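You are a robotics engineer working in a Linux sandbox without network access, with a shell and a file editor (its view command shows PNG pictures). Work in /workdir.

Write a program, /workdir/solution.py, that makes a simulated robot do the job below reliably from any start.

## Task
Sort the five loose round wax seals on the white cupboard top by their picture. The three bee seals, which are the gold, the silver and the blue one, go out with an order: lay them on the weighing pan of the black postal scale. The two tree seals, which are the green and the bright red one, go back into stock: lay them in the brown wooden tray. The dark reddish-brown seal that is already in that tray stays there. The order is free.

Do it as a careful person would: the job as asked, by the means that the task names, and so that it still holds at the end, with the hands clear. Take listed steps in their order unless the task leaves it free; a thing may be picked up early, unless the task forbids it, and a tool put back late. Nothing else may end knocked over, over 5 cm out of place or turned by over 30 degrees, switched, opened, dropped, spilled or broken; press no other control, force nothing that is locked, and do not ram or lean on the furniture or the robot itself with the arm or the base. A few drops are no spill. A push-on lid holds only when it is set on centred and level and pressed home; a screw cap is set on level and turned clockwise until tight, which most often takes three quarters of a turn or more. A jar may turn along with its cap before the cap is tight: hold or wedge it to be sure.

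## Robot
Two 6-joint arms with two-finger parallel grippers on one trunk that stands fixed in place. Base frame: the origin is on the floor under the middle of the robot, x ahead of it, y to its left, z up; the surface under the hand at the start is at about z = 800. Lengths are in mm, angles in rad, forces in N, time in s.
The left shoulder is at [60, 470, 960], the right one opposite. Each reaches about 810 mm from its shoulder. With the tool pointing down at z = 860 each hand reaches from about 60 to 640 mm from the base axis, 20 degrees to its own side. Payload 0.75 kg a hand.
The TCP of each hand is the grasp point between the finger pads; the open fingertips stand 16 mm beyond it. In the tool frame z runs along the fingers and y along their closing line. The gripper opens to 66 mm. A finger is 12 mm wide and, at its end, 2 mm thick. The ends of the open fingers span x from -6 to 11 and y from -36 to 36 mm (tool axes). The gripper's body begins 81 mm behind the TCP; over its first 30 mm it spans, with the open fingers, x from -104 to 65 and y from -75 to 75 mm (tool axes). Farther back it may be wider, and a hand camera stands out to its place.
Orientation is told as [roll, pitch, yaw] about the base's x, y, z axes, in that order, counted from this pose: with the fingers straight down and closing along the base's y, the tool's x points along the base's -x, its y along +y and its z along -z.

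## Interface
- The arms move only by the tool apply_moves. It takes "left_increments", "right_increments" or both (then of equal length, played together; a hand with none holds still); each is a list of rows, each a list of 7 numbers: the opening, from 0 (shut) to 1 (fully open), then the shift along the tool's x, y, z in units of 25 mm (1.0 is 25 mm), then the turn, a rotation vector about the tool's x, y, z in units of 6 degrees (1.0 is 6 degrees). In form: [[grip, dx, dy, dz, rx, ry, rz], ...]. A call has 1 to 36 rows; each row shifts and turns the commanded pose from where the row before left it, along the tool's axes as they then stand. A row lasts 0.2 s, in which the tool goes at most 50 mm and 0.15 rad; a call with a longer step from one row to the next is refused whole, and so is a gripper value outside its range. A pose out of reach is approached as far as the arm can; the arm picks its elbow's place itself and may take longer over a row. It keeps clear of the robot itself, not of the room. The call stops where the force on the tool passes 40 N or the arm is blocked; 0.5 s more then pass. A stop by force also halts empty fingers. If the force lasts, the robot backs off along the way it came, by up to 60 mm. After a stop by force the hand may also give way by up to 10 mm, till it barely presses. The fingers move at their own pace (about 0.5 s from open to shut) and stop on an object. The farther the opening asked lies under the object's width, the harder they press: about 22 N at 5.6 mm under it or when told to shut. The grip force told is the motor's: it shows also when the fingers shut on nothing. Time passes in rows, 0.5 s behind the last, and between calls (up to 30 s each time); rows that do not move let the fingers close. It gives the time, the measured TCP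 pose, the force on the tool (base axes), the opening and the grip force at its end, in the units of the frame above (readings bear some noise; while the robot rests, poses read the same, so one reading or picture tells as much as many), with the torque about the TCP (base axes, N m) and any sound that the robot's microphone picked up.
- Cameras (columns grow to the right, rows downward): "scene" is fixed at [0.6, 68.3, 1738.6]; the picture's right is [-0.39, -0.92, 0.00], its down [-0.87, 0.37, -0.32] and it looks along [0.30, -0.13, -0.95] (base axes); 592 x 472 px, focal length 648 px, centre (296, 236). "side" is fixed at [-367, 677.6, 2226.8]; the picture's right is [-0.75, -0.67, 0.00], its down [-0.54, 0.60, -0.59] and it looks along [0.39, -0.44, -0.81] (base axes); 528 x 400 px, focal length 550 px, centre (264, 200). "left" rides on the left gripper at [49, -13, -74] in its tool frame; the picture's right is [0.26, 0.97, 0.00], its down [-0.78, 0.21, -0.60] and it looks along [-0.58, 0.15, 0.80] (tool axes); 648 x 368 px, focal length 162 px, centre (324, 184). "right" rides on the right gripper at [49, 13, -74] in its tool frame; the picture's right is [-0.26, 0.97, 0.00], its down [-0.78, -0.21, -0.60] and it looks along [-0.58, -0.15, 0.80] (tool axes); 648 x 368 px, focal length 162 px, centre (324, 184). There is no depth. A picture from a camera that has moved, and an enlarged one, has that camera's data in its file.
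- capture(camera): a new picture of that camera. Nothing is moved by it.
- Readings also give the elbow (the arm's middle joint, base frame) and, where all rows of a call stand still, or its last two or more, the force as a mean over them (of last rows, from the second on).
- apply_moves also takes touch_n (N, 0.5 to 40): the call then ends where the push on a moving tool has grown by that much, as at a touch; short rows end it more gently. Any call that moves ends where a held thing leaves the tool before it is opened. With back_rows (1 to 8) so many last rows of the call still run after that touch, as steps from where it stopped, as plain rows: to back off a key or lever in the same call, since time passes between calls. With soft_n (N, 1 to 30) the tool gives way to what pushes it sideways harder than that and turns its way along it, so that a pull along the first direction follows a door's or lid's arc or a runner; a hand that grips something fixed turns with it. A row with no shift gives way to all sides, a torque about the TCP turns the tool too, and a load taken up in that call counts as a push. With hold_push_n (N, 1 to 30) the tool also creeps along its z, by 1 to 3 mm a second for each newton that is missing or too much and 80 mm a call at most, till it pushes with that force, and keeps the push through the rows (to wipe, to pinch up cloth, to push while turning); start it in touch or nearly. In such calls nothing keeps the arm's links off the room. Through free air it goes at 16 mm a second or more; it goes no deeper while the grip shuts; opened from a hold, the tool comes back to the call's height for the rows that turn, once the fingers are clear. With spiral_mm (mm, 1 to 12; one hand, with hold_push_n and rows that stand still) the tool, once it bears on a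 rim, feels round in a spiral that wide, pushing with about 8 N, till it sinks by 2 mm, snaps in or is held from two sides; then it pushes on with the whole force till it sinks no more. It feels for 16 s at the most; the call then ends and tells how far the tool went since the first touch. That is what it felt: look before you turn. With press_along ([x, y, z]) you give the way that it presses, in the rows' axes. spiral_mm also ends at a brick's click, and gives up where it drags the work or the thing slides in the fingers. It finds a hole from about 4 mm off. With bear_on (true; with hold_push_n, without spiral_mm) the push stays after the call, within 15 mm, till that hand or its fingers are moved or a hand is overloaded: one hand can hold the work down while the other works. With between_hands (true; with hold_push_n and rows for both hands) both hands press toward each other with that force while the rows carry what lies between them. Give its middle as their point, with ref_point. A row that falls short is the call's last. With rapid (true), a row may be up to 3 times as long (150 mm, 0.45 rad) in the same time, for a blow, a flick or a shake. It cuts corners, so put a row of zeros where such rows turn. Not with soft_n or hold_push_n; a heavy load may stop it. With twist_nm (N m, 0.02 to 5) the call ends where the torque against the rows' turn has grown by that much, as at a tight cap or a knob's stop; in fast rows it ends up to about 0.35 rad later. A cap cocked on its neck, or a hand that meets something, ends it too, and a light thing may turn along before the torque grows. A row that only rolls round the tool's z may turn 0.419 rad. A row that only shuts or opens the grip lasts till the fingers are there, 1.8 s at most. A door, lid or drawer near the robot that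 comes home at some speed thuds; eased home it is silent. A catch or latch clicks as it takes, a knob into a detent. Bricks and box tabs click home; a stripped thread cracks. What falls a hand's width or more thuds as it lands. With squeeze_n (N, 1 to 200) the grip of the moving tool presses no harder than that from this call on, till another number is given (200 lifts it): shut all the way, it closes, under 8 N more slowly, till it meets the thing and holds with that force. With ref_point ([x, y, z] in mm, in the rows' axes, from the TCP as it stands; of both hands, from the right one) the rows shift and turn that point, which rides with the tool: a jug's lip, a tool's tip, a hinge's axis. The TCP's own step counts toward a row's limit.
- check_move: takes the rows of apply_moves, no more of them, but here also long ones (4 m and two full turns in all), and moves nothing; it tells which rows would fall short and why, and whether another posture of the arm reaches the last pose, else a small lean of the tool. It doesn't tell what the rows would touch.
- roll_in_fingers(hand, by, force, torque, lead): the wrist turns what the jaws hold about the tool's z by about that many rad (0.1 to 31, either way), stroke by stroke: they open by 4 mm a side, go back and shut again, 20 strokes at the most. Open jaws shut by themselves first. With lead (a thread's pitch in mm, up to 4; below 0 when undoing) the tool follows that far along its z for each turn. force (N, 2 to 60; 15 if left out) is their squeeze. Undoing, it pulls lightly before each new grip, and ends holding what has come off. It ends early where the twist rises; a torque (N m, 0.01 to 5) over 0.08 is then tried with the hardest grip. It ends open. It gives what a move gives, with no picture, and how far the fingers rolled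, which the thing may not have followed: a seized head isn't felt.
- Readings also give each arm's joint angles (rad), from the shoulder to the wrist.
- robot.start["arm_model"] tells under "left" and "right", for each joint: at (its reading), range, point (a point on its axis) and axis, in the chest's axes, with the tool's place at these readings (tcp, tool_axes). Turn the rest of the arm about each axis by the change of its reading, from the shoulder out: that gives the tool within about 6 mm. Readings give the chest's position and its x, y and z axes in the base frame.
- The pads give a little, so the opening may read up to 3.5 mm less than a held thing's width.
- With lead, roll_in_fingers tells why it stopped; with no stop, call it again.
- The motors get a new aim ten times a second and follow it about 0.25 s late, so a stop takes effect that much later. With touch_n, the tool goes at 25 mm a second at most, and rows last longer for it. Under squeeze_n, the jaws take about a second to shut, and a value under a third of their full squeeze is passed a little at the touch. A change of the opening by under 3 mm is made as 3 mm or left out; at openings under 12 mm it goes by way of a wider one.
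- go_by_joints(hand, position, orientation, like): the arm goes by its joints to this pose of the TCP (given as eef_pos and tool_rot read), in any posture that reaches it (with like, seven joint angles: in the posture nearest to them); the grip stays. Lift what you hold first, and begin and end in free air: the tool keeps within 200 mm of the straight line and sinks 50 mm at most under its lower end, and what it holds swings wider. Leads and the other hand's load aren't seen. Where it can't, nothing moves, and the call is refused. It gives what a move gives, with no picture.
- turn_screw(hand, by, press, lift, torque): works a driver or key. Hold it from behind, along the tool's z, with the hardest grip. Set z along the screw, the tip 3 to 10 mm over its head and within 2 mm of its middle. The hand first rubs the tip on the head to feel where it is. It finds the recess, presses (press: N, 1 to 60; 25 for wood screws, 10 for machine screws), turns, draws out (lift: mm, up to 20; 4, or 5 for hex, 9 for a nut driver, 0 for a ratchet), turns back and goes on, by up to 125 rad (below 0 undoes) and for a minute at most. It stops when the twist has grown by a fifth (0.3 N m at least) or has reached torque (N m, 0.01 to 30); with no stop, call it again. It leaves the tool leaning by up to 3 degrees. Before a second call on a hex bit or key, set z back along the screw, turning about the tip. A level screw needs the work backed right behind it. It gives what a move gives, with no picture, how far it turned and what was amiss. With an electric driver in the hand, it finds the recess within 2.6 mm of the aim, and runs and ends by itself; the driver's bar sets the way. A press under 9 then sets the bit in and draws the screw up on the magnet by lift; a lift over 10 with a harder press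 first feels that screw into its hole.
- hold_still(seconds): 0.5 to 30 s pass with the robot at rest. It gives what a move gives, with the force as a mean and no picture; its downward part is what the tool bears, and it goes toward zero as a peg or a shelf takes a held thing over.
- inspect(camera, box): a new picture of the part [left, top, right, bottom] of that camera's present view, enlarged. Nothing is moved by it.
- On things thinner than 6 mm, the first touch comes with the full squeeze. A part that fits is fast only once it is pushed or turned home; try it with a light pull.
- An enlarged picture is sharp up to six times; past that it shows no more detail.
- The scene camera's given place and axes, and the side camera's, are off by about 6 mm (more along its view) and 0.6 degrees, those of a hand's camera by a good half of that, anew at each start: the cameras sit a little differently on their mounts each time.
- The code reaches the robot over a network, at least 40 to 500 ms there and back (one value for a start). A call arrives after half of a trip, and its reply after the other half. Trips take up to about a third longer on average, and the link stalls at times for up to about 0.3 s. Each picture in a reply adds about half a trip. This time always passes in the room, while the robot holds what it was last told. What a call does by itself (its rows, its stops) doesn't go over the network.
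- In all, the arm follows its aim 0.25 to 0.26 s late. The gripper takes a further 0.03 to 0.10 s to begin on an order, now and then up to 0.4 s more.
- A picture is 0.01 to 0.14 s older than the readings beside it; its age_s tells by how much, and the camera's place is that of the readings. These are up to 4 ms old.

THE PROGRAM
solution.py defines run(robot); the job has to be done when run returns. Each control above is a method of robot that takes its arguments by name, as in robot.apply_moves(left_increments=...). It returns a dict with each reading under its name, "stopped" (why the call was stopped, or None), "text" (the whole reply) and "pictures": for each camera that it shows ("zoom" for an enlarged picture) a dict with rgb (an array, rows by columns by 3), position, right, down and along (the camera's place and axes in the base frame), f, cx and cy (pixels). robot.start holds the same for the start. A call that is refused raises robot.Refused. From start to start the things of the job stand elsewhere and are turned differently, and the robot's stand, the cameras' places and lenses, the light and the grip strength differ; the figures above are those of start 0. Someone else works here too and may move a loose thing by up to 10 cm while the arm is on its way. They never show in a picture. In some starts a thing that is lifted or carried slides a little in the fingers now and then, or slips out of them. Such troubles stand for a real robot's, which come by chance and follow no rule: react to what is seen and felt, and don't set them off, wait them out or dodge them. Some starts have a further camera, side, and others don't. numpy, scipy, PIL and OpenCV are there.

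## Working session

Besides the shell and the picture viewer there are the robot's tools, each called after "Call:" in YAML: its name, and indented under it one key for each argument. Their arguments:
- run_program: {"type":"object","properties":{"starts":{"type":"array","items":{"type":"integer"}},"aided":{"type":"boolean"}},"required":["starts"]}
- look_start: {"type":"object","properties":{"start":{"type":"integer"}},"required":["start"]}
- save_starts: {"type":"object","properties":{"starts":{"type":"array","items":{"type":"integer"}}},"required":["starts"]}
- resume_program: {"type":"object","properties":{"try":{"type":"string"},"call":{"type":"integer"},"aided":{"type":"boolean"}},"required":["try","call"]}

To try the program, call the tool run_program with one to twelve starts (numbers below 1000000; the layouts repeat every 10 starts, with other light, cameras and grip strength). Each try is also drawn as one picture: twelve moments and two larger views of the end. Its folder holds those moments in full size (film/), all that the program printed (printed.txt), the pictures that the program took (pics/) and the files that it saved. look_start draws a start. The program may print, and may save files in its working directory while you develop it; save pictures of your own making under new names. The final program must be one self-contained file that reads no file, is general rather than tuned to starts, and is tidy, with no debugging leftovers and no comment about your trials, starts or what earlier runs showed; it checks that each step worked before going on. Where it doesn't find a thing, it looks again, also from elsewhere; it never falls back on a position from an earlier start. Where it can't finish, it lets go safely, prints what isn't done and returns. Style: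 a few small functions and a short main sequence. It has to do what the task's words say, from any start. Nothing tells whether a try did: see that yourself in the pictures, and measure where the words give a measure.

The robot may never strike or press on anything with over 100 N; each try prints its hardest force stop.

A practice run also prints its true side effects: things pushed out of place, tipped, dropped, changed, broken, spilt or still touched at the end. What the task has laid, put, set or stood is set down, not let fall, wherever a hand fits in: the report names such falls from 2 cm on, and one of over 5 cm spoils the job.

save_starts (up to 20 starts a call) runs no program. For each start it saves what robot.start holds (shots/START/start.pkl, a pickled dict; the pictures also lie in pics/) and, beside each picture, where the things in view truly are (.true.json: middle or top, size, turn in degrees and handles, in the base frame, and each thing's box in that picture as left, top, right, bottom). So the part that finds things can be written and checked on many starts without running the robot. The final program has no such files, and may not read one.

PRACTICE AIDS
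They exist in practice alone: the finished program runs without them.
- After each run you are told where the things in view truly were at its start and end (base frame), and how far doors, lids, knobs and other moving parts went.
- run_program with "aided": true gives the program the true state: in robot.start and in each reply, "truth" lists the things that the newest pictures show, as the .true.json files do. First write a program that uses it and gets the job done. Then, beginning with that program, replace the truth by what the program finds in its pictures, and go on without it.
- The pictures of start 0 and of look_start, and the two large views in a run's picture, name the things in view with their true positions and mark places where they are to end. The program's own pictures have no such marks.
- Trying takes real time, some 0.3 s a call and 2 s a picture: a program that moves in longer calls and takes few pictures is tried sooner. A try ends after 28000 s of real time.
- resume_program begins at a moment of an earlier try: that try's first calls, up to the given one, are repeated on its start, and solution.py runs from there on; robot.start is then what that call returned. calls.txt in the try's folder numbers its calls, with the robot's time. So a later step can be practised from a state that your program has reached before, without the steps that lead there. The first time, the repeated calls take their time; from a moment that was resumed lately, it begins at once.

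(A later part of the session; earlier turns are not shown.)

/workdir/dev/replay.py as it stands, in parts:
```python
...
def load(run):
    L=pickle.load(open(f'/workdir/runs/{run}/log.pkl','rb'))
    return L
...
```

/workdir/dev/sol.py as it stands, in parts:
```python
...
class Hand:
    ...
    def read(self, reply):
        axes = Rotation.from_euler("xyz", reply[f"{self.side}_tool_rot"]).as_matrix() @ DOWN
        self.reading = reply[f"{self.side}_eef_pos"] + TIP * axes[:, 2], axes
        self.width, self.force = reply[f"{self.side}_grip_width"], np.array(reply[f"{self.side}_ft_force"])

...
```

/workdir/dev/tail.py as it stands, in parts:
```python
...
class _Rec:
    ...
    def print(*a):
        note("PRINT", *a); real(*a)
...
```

Call:
run_program:
  starts: [7,3,4,8]
  aided: true

```text
start 7: the program ran to its end; ended at 892 s after 663 calls; force stops 1, the hardest at 40 N; side effects: none; picture: runs/021_start7/film.png
truly, at the start (base frame, mm): bee wax seal middle [332.0, 82.0, 802.0], turned 20.0 degrees; postal scale pan top [428.0, 220.0, 818.0], turned -90.0 degrees; bee wax seal middle [371.0, 11.0, 802.0], turned -48.0 degrees; bee wax seal middle [448.0, 69.0, 802.0], turned 16.0 degrees; tree wax seal middle [314.0, -37.0, 802.0], turned 84.0 degrees; wax seal tray top [432.0, -187.0, 803.0], turned 72.0 degrees; tree wax seal middle [392.0, -50.0, 802.0], turned 169.0 degrees; tree wax seal middle [407.0, -170.0, 805.0], turned -88.0 degrees; wax seal tray middle [432.0, -187.0, 809.0], turned 72.0 degrees; postal scale tare button middle [324.0, 165.0, 819.0], slid to -0.0 (shut 0.0, open 2.0); postal scale middle [410.0, 220.0, 809.0], turned -90.0 degrees; sponge middle [390.0, -350.0, 816.0]; paste brush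 middle [560.0, -180.0, 806.0], turned -90.0 degrees; mug middle [565.0, 45.0, 847.0], turned 180.0 degrees; spray bottle trigger middle [630.0, -319.0, 980.0], turned to -0.0 degrees (shut 0.0, open 20.0); wax pellet middle [451.0, 404.0, 805.0], turned 29.0 degrees
truly, at the end (base frame, mm): bee wax seal middle [436.0, 253.0, 820.0], turned -11.0 degrees; postal scale pan top [428.0, 263.0, 818.0], turned -89.0 degrees; bee wax seal middle [390.0, 300.0, 820.0], turned -45.0 degrees; bee wax seal middle [387.0, 250.0, 820.0], turned 16.0 degrees; tree wax seal middle [410.0, -232.0, 805.0], turned 22.0 degrees; wax seal tray top [431.0, -187.0, 803.0], turned 73.0 degrees; tree wax seal middle [456.0, -147.0, 805.0], turned 168.0 degrees; bee seal die middle [350.0, 510.0, 844.0], turned -90.0 degrees; sponge middle [390.0, -350.0, 816.0]; wax pellet tray middle [450.0, 430.0, 806.0], turned -90.0 degrees; stone tile middle [360.0, 620.0, 804.0], turned -90.0 degrees; wax warmer switch middle [489.0, 560.0, 822.0], turned to 8.0 degrees (shut 8.0, open -8.0); postal scale middle [410.0, 262.0, 809.0], turned -89.0 degrees; postal scale tare button middle [325.0, 207.0, 819.0], slid to -0.0 (shut 0.0, open 2.0); melting spoon middle [550.0, 618.0, 852.0], turned -90.0 degrees; wax warmer middle [537.0, 603.0, 826.0], turned -90.0 degrees
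truly, parts that move: postal scale tare button slides from 0 (shut) to 2 (open) mm: -0 at the start, -0 to -0 on the way, -0 at the end; spray bottle trigger turns from 0 (shut) to 20 (open) degrees: -0 at the start, -0 to -0 on the way, -0 at the end; wax warmer switch turns from 8 (shut) to -8 (open) degrees: 8 at the start, 8 to 8 on the way, 8 at the end; right supply cupboard door turns from 0 (shut) to 108 (open) degrees: 0 at the start, 0 to 0 on the way, 0 at the end; left supply cupboard door turns from 0 (shut) to 108 (open) degrees: 0 at the start, 0 to 0 on the way, 0 at the end
setup it is not where it was
The red seal needs another try: the left arm's move ended early (stopped in row 1 (left hand): the force on the tool passed its limit at 40 N (the readings are from after the stop); the commanded pose is now the measured one).
All five seals are sorted.

start 3: the program ran to its end; ended at 982 s after 694 calls; force stops 0; side effects: scale was pushed out of place; picture: runs/021_start3/film.png
truly, at the start (base frame, mm): bee wax seal middle [301.0, 71.0, 802.0], turned 70.0 degrees; postal scale pan top [378.0, 220.0, 818.0], turned -90.0 degrees; bee wax seal middle [286.0, 19.0, 802.0], turned 108.0 degrees; bee wax seal middle [360.0, 35.0, 802.0], turned -66.0 degrees; tree wax seal middle [270.0, -154.0, 802.0], turned 8.0 degrees; wax seal tray top [393.0, -205.0, 803.0], turned -91.0 degrees; tree wax seal middle [328.0, -18.0, 802.0], turned 21.0 degrees; postal scale tare button middle [274.0, 165.0, 819.0], slid to -0.0 (shut 0.0, open 2.0); wax seal tray middle [393.0, -205.0, 809.0], turned -91.0 degrees; postal scale middle [360.0, 220.0, 809.0], turned -90.0 degrees; tree wax seal middle [421.0, -214.0, 805.0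], turned 109.0 degrees; mug middle [515.0, 45.0, 847.0], turned 180.0 degrees; paste brush middle [510.0, -180.0, 806.0], turned -90.0 degrees; sponge middle [340.0, -350.0, 816.0]; wax pellet middle [379.0, 401.0, 805.0], turned -39.0 degrees; wax pellet middle [401.0, 404.0, 805.0], turned 29.0 degrees
truly, at the end (base frame, mm): bee wax seal middle [380.0, 260.0, 820.0], turned 65.0 degrees; postal scale pan top [378.0, 293.0, 818.0], turned -91.0 degrees; bee wax seal middle [382.0, 315.0, 820.0], turned 123.0 degrees; bee wax seal middle [336.0, 280.0, 820.0], turned -147.0 degrees; tree wax seal middle [372.0, -242.0, 805.0], turned -7.0 degrees; wax seal tray top [392.0, -209.0, 803.0], turned -90.0 degrees; tree wax seal middle [388.0, -163.0, 805.0], turned -10.0 degrees; bee seal die middle [300.0, 510.0, 844.0], turned -90.0 degrees; sponge middle [340.0, -350.0, 816.0]; wax pellet middle [384.0, 457.0, 805.0], turned -90.0 degrees; wax pellet middle [383.0, 442.0, 805.0], turned -73.0 degrees; wax pellet middle [381.0, 423.0, 805.0], turned -56.0 degrees; wax pellet middle [379.0, 401.0, 805.0], turned -39.0 degrees; wax pellet middle [397.0, 454.0, 805.0], turned -22.0 degrees; wax pellet middle [397.0, 439.0, 805.0], turned -5.0 degrees; wax pellet middle [399.0, 424.0, 805.0], turned 12.0 degrees
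truly, parts that move: postal scale tare button slides from 0 (shut) to 2 (open) mm: -0 at the start, -0 to -0 on the way, -0 at the end; right supply cupboard door turns from 0 (shut) to 108 (open) degrees: 0 at the start, 0 to 0 on the way, 0 at the end; spray bottle trigger turns from 0 (shut) to 20 (open) degrees: -0 at the start, -0 to -0 on the way, -0 at the end
All five seals are sorted.

start 4: the program ran to its end; ended at 1359 s after 873 calls; force stops 0; side effects: none; picture: runs/021_start4/film.png
truly, at the start (base frame, mm): bee wax seal middle [266.0, 100.0, 802.0], turned 58.0 degrees; postal scale pan top [378.0, 220.0, 818.0], turned -90.0 degrees; bee wax seal middle [311.0, 31.0, 802.0], turned 70.0 degrees; bee wax seal middle [350.0, 48.0, 802.0], turned -2.0 degrees; tree wax seal middle [286.0, -11.0, 802.0], turned 70.0 degrees; wax seal tray top [389.0, -170.0, 803.0], turned -176.0 degrees; tree wax seal middle [373.0, -57.0, 802.0], turned -9.0 degrees; wax seal tray middle [389.0, -170.0, 809.0], turned -176.0 degrees; tree wax seal middle [383.0, -199.0, 805.0], turned 24.0 degrees; postal scale tare button middle [274.0, 165.0, 819.0], slid to -0.0 (shut 0.0, open 2.0); postal scale middle [360.0, 220.0, 809.0], turned -90.0 degrees; paste brush middle [510.0, -180.0, 806.0], turned -90.0 degrees; mug middle [515.0, 45.0, 847.0], turned 180.0 degrees; sponge middle [340.0, -350.0, 816.0]; spray bottle trigger middle [580.0, -319.0, 980.0], turned to -0.0 degrees (shut 0.0, open 20.0); wax pellet middle [379.0, 401.0, 805.0], turned -39.0 degrees
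truly, at the end (base frame, mm): bee wax seal middle [348.0, 262.0, 820.0], turned -9.0 degrees; postal scale pan top [377.0, 227.0, 818.0], turned -90.0 degrees; bee wax seal middle [385.0, 235.0, 820.0], turned 40.0 degrees; bee wax seal middle [389.0, 196.0, 820.0], turned 4.0 degrees; tree wax seal middle [411.0, -158.0, 805.0], turned -32.0 degrees; wax seal tray top [389.0, -170.0, 803.0], turned -175.0 degrees; tree wax seal middle [336.0, -158.0, 805.0], turned 1.0 degrees; bee seal die middle [300.0, 510.0, 844.0], turned -90.0 degrees; sponge middle [340.0, -350.0, 816.0]; wax pellet middle [384.0, 457.0, 805.0], turned -90.0 degrees; wax pellet middle [383.0, 442.0, 805.0], turned -73.0 degrees; wax pellet middle [381.0, 423.0, 805.0], turned -56.0 degrees; wax pellet middle [379.0, 401.0, 805.0], turned -39.0 degrees; wax pellet middle [397.0, 454.0, 805.0], turned -22.0 degrees; wax pellet middle [397.0, 439.0, 805.0], turned -5.0 degrees; wax pellet middle [399.0, 424.0, 805.0], turned 12.0 degrees
truly, parts that move: postal scale tare button slides from 0 (shut) to 2 (open) mm: -0 at the start, -0 to -0 on the way, -0 at the end; spray bottle trigger turns from 0 (shut) to 20 (open) degrees: -0 at the start, -0 to -0 on the way, -0 at the end; right supply cupboard door turns from 0 (shut) to 108 (open) degrees: 0 at the start, 0 to 0 on the way, -0 at the end
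setup the left arm's move ended early (stopped in row 3 (left hand): the held thing left the tool; the commanded pose is now the measured one)
The green seal needs another try: the right arm's move ended early (stopped in row 8 (right hand): the held thing left the tool; the commanded pose is now the measured one).
The green seal needs another try: the left arm's move ended early (stopped in row 10 (left hand): the held thing left the tool; the commanded pose is now the measured one).
The green seal needs another try: the left arm's move ended early (stopped in row 15 (left hand): the held thing left the tool; the commanded pose is now the measured one).
All five seals are sorted.

start 8: the program ran to its end; ended at 1108 s after 711 calls; force stops 0; side effects: wax seal bee tipped; scale was pushed out of place; picture: runs/021_start8/film.png
truly, at the start (base frame, mm): bee wax seal middle [315.0, 128.0, 802.0], turned 98.0 degrees; postal scale pan top [378.0, 270.0, 818.0], turned -90.0 degrees; bee wax seal middle [315.0, 63.0, 802.0], turned 8.0 degrees; bee wax seal middle [366.0, 93.0, 802.0], turned 156.0 degrees; tree wax seal middle [271.0, -22.0, 802.0], turned -86.0 degrees; wax seal tray top [363.0, -173.0, 803.0], turned 6.0 degrees; tree wax seal middle [342.0, -5.0, 802.0], turned -165.0 degrees; postal scale tare button middle [274.0, 215.0, 819.0], slid to -0.0 (shut 0.0, open 2.0); postal scale middle [360.0, 270.0, 809.0], turned -90.0 degrees; tree wax seal middle [368.0, -144.0, 805.0], turned -154.0 degrees; wax seal tray middle [363.0, -173.0, 809.0], turned 6.0 degrees; mug middle [515.0, 95.0, 847.0], turned 180.0 degrees; paste brush middle [510.0, -130.0, 806.0], turned -90.0 degrees; sponge middle [340.0, -300.0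, 816.0]; spray bottle trigger middle [580.0, -269.0, 980.0], turned to -0.0 degrees (shut 0.0, open 20.0); wax pellet middle [379.0, 451.0, 805.0], turned -39.0 degrees
truly, at the end (base frame, mm): bee wax seal middle [346.0, 369.0, 820.0], turned -179.0 degrees; postal scale pan top [379.0, 339.0, 818.0], turned -89.0 degrees; bee wax seal middle [380.0, 313.0, 820.0], turned 8.0 degrees; bee wax seal middle [339.0, 319.0, 820.0], turned 157.0 degrees; tree wax seal middle [400.0, -207.0, 805.0], turned -72.0 degrees; wax seal tray top [362.0, -175.0, 803.0], turned 6.0 degrees; tree wax seal middle [332.0, -188.0, 805.0], turned -165.0 degrees; bee seal die middle [300.0, 560.0, 844.0], turned -90.0 degrees; wax pellet middle [379.0, 451.0, 805.0], turned -39.0 degrees; wax pellet middle [381.0, 473.0, 805.0], turned -56.0 degrees; wax pellet middle [383.0, 492.0, 805.0], turned -73.0 degrees; wax pellet middle [384.0, 507.0, 805.0], turned -90.0 degrees; wax pellet middle [399.0, 474.0, 805.0], turned 12.0 degrees; wax pellet middle [401.0, 454.0, 805.0], turned 29.0 degrees; wax pellet middle [397.0, 489.0, 805.0], turned -5.0 degrees; wax pellet tray middle [400.0, 480.0, 806.0], turned -90.0 degrees
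truly, parts that move: postal scale tare button slides from 0 (shut) to 2 (open) mm: -0 at the start, -0 to -0 on the way, -0 at the end; spray bottle trigger turns from 0 (shut) to 20 (open) degrees: -0 at the start, -0 to -0 on the way, -0 at the end; right supply cupboard door turns from 0 (shut) to 108 (open) degrees: 0 at the start, 0 to 0 on the way, 0 at the end
setup the left arm's move ended early (stopped in row 3 (left hand): the held thing left the tool; the commanded pose is now the measured one)
setup the left hand does not see all it needs
setup it does not lie flat between the fingers
The gold seal needs another try: it is not where it was.
The gold seal needs another try: it is not where it was.
The gold seal needs another try: it is not where it was.
The gold seal needs another try: it is not where it was.
The gold seal needs another try: it is not where it was.
The gold seal needs another try: it is not where it was.
Not sorted: gold.
```

```bash
cd /workdir && python dev/rep.py 'TRUTH -?20|PRINT|=====' 021_start7 021_start3 021_start4 021_start8 | cut -c1-130 | uniq | sed -n 1,150p
```

```text
======= 021_start7
13 ===== turn over gold
60 TRUTH 20 0.95 [([413.0, 113.0, 829.0], 44)] [414.8 113.8 825.3] 30.60
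70 TRUTH -20 1.71 [([411.0, 153.0, 830.0], 45)] [413.7 154.  826.1] 30.60
91 ===== turn over gold
138 TRUTH 20 -0.10 [([414.0, 117.0, 825.0], 48)] [412.8 115.5 823.8] 30.60
148 TRUTH -20 -0.26 [([416.0, 157.0, 825.0], 165)] [414.6 156.7 823.7] 30.60
168 ===== turn over red
187 PRINT setup it is not where it was
198 ===== turn over red
245 TRUTH 20 0.10 [([413.0, 116.0, 826.0], 47)] [413.  116.5 824.4] 30.80
255 TRUTH -20 -0.03 [([412.0, 156.0, 826.0], 50)] [412.1 157.5 824.3] 30.80
276 ===== turn over red
323 TRUTH 20 -0.43 [([411.0, 147.0, 827.0], 46)] [412.6 146.5 823.7] 30.80
333 TRUTH -20 3.74 [([411.0, 185.0, 831.0], 50)] [413.  184.8 827.9] 30.80
347 ===== SETUP DONE
358 ===== turn over gold
404 TRUTH 20 -0.08 [([415.0, 160.0, 824.0], 125)] [413.9 156.7 823.2] 30.80
414 TRUTH -20 -0.34 [([414.0, 195.0, 827.0], 20)] [412.8 197.5 822.9] 30.40
434 ===== silver
471 ===== blue
515 ===== green
557 ===== red
571 PRINT The red seal needs another try: the left arm's move ended early (stopped in row 1 (left hand): the force on the tool pas
595 ===== red
631 ===== red
663 PRINT All five seals are sorted.
======= 021_start3
22 ===== turn over blue
66 TRUTH 20 1.27 [([358.0, 117.0, 830.0], 33)] [360.5 106.7 828.8] 30.20
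76 TRUTH -20 -0.50 [([360.0, 157.0, 828.0], 33)] [363.  146.6 827. ] 30.20
96 ===== turn over blue
137 TRUTH 20 0.19 [([360.0, 118.0, 827.0], 31)] [362.  108.7 828.5] 30.20
147 TRUTH -20 1.23 [([360.0, 157.0, 828.0], 32)] [362.  147.8 829.6] 30.20
166 ===== turn over blue
211 TRUTH 20 0.92 [([358.0, 119.0, 828.0], 45)] [361.8 108.3 829.3] 30.40
221 TRUTH -20 0.91 [([359.0, 159.0, 828.0], 47)] [361.9 147.9 829.3] 30.40
241 ===== turn over green
285 TRUTH 20 0.06 [([360.0, 154.0, 827.0], 33)] [362.4 144.7 827.8] 32.10
295 TRUTH -20 1.21 [([359.0, 192.0, 828.0], 33)] [362.2 182.4 829. ] 32.00
314 ===== turn over green
362 TRUTH 20 1.06 [([359.0, 155.0, 829.0], 43)] [361.9 144.2 830.4] 30.20
372 TRUTH -20 0.42 [([357.0, 196.0, 828.0], 45)] [359.9 184.8 829.7] 30.20
392 ===== turn over green
436 TRUTH 20 0.22 [([355.0, 192.0, 828.0], 41)] [360.1 183.3 828.7] 31.40
446 TRUTH -20 2.36 [([353.0, 229.0, 830.0], 42)] [358.7 220.2 830.8] 31.20
460 ===== SETUP DONE
471 ===== gold
507 ===== silver
543 ===== blue
593 ===== green
630 ===== red
664 ===== green
694 PRINT All five seals are sorted.
======= 021_start4
16 ===== turn over gold
60 TRUTH 20 0.51 [([371.0, 116.0, 829.0], 47)] [357.  116.4 825.9] 31.50
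67 PRINT setup the left arm's move ended early (stopped in row 3 (left hand): the held thing left the tool; the commanded pose is 
78 ===== turn over red
122 TRUTH 20 -0.60 [([372.0, 117.0, 830.0], 44)] [356.3 117.5 824.7] 30.20
132 TRUTH -20 0.34 [([372.0, 176.0, 838.0], 89)] [357.5 157.2 825.6] 2.70
153 ===== turn over red
197 TRUTH 20 0.13 [([369.0, 120.0, 830.0], 45)] [355.8 116.9 823. ] 29.90
207 TRUTH -20 1.03 [([370.0, 159.0, 830.0], 46)] [355.9 156.3 823.9] 29.90
226 ===== turn over red
270 TRUTH 20 -0.67 [([370.0, 121.0, 828.0], 44)] [356.2 117.3 822.9] 30.10
280 TRUTH -20 2.72 [([370.0, 160.0, 831.0], 45)] [356.2 156.  826.3] 30.10
299 ===== SETUP DONE
310 ===== turn over gold
353 TRUTH 20 1.00 [([368.0, 119.0, 829.0], 135)] [355.7 118.3 825.7] 31.40
363 TRUTH -20 -0.61 [([369.0, 160.0, 827.0], 148)] [356.4 159.1 824.1] 31.40
384 ===== silver
419 ===== blue
455 ===== green
474 PRINT The green seal needs another try: the right arm's move ended early (stopped in row 8 (right hand): the held thing left t
491 ===== red
528 ===== turn over gold
572 TRUTH 20 0.96 [([371.0, 124.0, 828.0], 136)] [356.9 120.1 823.7] 30.20
582 TRUTH -20 -2.34 [([370.0, 164.0, 825.0], 159)] [355.7 159.9 820.4] 30.40
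609 ===== green
645 ===== red
682 ===== turn over gold
728 TRUTH 20 0.83 [([369.0, 121.0, 828.0], 123)] [356.8 118.9 824.8] 30.60
738 TRUTH -20 -0.42 [([369.0, 157.0, 828.0], 34)] [356.8 159.3 823.5] 30.60
759 ===== turn over green
786 PRINT The green seal needs another try: the left arm's move ended early (stopped in row 10 (left hand): the held thing left th
797 ===== turn over green
831 PRINT The green seal needs another try: the left arm's move ended early (stopped in row 15 (left hand): the held thing left th
842 ===== green
873 PRINT All five seals are sorted.
======= 021_start8
19 ===== turn over gold
62 TRUTH 20 1.17 [([361.0, 165.0, 825.0], 49)] [358.6 149.4 825. ] 31.20
68 PRINT setup the left arm's move ended early (stopped in row 3 (left hand): the held thing left the tool; the commanded pose is 
88 PRINT setup the left hand does not see all it needs
98 ===== turn over red
140 TRUTH 20 0.52 [([362.0, 160.0, 826.0], 39)] [360.  144.3 824.2] 30.70
150 TRUTH -20 -2.17 [([363.0, 201.0, 823.0], 43)] [360.4 186.5 821.5] 30.70
171 ===== turn over red
198 PRINT setup it does not lie flat between the fingers
209 ===== turn over red
253 TRUTH 20 -0.09 [([362.0, 198.0, 826.0], 45)] [360.5 178.8 823.2] 31.40
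263 TRUTH -20 -0.21 [([362.0, 238.0, 826.0], 46)] [360.2 219.  823.1] 31.40
277 ===== SETUP DONE
288 ===== turn over gold
333 TRUTH 20 0.48 [([364.0, 227.0, 827.0], 139)] [359.8 209.5 823.6] 30.70
343 TRUTH -20 1.92 [([366.0, 265.0, 829.0], 137)] [360.9 248.2 825.1] 30.70
365 ===== silver
399 ===== blue
442 ===== green
483 ===== red
518 ===== turn over gold
533 PRINT The gold seal needs another try: it is not where it was.
544 ===== red
577 ===== turn over gold
594 PRINT The gold seal needs another try: it is not where it was.
605 ===== turn over gold
622 PRINT The gold seal needs another try: it is not where it was.
633 ===== turn over gold
651 PRINT The gold seal needs another try: it is not where it was.
662 ===== turn over gold
677 PRINT The gold seal needs another try: it is not where it was.
688 ===== turn over gold
705 PRINT The gold seal needs another try: it is not where it was.
711 PRINT Not sorted: gold.
```

```bash
cd /workdir && cp dev/sol.py dev/sol_flip_experiment.py && cp dev/sol_v1.py dev/sol.py && cat dev/sol.py dev/tail.py > solution.py && cat > dev/slips.py <<'EOF'
import sys,re,glob,pickle,numpy as np
np.set_printoptions(precision=0,suppress=True,linewidth=200)
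for f in sorted(glob.glob('runs/0*/trace.txt')):
    if int(f[5:8])<int(sys.argv[1]): continue
    T=open(f).read().split('\n'); L=None
    for i,l in enumerate(T):
        if 'drive' in l and 'held thing' in l:
            n=int(re.match(r'\[(\d+)\]',l)[1])
            g=max(j for j in range(i) if 'gripped' in T[j]); ng=int(re.match(r'\[(\d+)\]',T[g])[1])
            if n-ng>12: continue
            L=L or pickle.load(open(f.replace('trace.txt','log.pkl'),'rb'))
            side=l.split()[2]
            rows=len(L[n][1][side+'_increments'])
            t=np.array(re.findall(r'true \[([-\d. ]+)\]',l)[0].split(),float)
            t0=np.array(re.findall(r'true \[([-\d. ]+)\]',T[g-1] if 'true' in T[g-1] else T[g-2])[0].split(),float)
            land=None
            for k in range(n,n+14):
                if L[k][0]=='capture':
                    S=[(np.linalg.norm(np.array(s['centre'])[:2]-t[:2]),s['centre'],s.get('tilt')) for kk in range(k,k+4) for s in L[kk][2].get('truth') or [] if 'wax seal' in s['name'] and 'tray' not in s['name'] and 'centre' in s]
                    land=min(S,key=lambda s:s[0])[1:] if S else None
                    break
            print(f[5:17],n,side,'call+',n-ng,re.findall(r'row \d+',l),'/',rows,'t+%.1f'%(L[n][2]['clock']-L[ng][2]['clock']),T[g].split()[-1],'from',t0,'at',t,'land',land)
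EOF
python dev/slips.py 7
```

```text
008_start5/t 97 right call+ 1 ['row 3'] / 9 t+1.3 29.30 from [445. -59. 800.] at [444. -59. 804.] land ([430.0, -47.0, 802.0], 0)
008_start8/t 56 left call+ 2 ['row 3'] / 16 t+4.1 30.50 from [313.  37. 800.] at [323.  77. 837.] land ([309.0, 66.0, 802.0], 0)
010_start27/ 53 left call+ 1 ['row 8'] / 8 t+2.4 30.80 from [367.  14. 800.] at [365.  20. 827.] land ([362.0, 13.0, 802.0], 0)
014_start45/ 161 right call+ 2 ['row 13'] / 13 t+6.7 31.60 from [320. -87. 800.] at [ 438. -264.  842.] land ([452.0, -268.0, 805.0], 0)
014_start45/ 189 left call+ 3 ['row 6'] / 6 t+8.1 30.20 from [494.  67. 800.] at [390. 232. 832.] land ([362.0, 244.0, 820.0], 0)
014_start48/ 134 right call+ 2 ['row 9'] / 11 t+5.1 30.70 from [342.  -6. 800.] at [ 339. -174.  841.] land ([325.0, -149.0, 805.0], 180)
015_start106 82 left call+ 1 ['row 8'] / 8 t+2.6 30.60 from [370.  90. 800.] at [367.  94. 832.] land None
015_start107 156 right call+ 3 ['row 6'] / 8 t+7.6 30.60 from [306. -42. 800.] at [ 449. -163.  821.] land None
018_start3/t 81 left call+ 1 ['row 4'] / 8 t+2.0 30.50 from [337. 170. 818.] at [334. 174. 830.] land ([373.0, 200.0, 820.0], 0)
018_start3/t 116 left call+ 1 ['row 3'] / 8 t+1.8 30.20 from [369. 192. 818.] at [365. 196. 826.] land ([375.0, 204.0, 820.0], 0)
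018_start3/t 232 right call+ 1 ['row 10'] / 10 t+3.0 30.20 from [ 372. -249.  803.] at [ 369. -249.  853.] land ([357.0, -236.0, 805.0], 0)
018_start7/t 76 left call+ 2 ['row 3'] / 12 t+3.7 30.80 from [384. 173. 818.] at [390. 156. 850.] land ([382.0, 168.0, 820.0], 0)
019_start3/t 839 left call+ 10 ['row 10'] / 11 t+18.2 30.00 from [342. 173. 817.] at [358.  68. 858.] land ([337.0, 85.0, 802.0], 0)
020_start3/t 588 left call+ 2 ['row 9'] / 11 t+4.5 30.60 from [385. 181. 818.] at [328.  55. 849.] land ([324.0, 102.0, 802.0], 0)
021_start4/t 473 right call+ 2 ['row 8'] / 8 t+5.1 30.40 from [363. -56. 800.] at [ 403. -157.  836.] land ([410.0, -163.0, 805.0], 180)
021_start4/t 786 left call+ 2 ['row 10'] / 17 t+5.5 30.60 from [373. -30. 800.] at [352. 118. 838.] land ([360.0, 102.0, 802.0], 180)
021_start4/t 831 left call+ 9 ['row 15'] / 15 t+20.5 30.60 from [352. 102. 800.] at [357.  81. 872.] land ([376.0, 43.0, 802.0], 0)
```

```bash
cd /workdir && python dev/rep.py 'seals|locate|grasp|=====|relief gold' 021_start8 | awk '$1>=566 && $1<=596' | cut -c1-300 | uniq; python - <<'EOF'
import pickle,numpy as np
L=pickle.load(open(f'/workdir/runs/021_start8/log.pkl','rb'))
print([(i,k['camera']) for i,(nm,k,r) in enumerate(L) if nm=='inspect' and 566<=i<=596])
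EOF
```

```text
572 seals {'green': ([331.9, -209.7, 805.0], 0.78), 'red': ([399.7, -228.7, 805.0], 0.75), 'brown': ([365.8, -167.3, 805.0], 0.74), 'gold': ([347.6, 348.8, 820.0], 0.92), 'bl
572 relief gold 1.88
574 locate left ['silver', 'blue', 'green', 'brown'] 4 0.34 [  1.3 -14.1   2.3] [ 0.2  2.9 -1.8] sd [2.  2.7 0.5 0.4 0.6 0.1]
575 seals {'green': ([331.9, -209.7, 805.0], 0.78), 'red': ([399.7, -228.7, 805.0], 0.75), 'brown': ([365.8, -167.3, 805.0], 0.74), 'gold': ([347.6, 348.8, 820.0], 0.92), 'bl
577 relief gold 1.88
577 ===== turn over gold
587 grasp (10.75 11.00 277.02 False -52.88 0)
590 locate left ['blue', 'silver', 'gold'] 3 1.12 [  0.4 -17.5   2. ] [ 0.3  3.2 -1.4] sd [1.5 1.2 1.3 0.5 0.7 0.6]
592 locate left ['silver', 'gold'] 2 0.24 [ -0.3 -14.9   2.1] [ 0.3  3.1 -1.5] sd [1.  0.9 1.5 0.6 0.8 0.7]
594 locate left [] 0 0.00 [ -0.3 -14.9   2.1] [ 0.3  3.1 -1.5] sd [4.1 4.1 2.1 0.7 0.8 1.3]
[(570, 'scene'), (571, 'scene'), (572, 'scene'), (574, 'left'), (590, 'left'), (592, 'left'), (594, 'left')]
```

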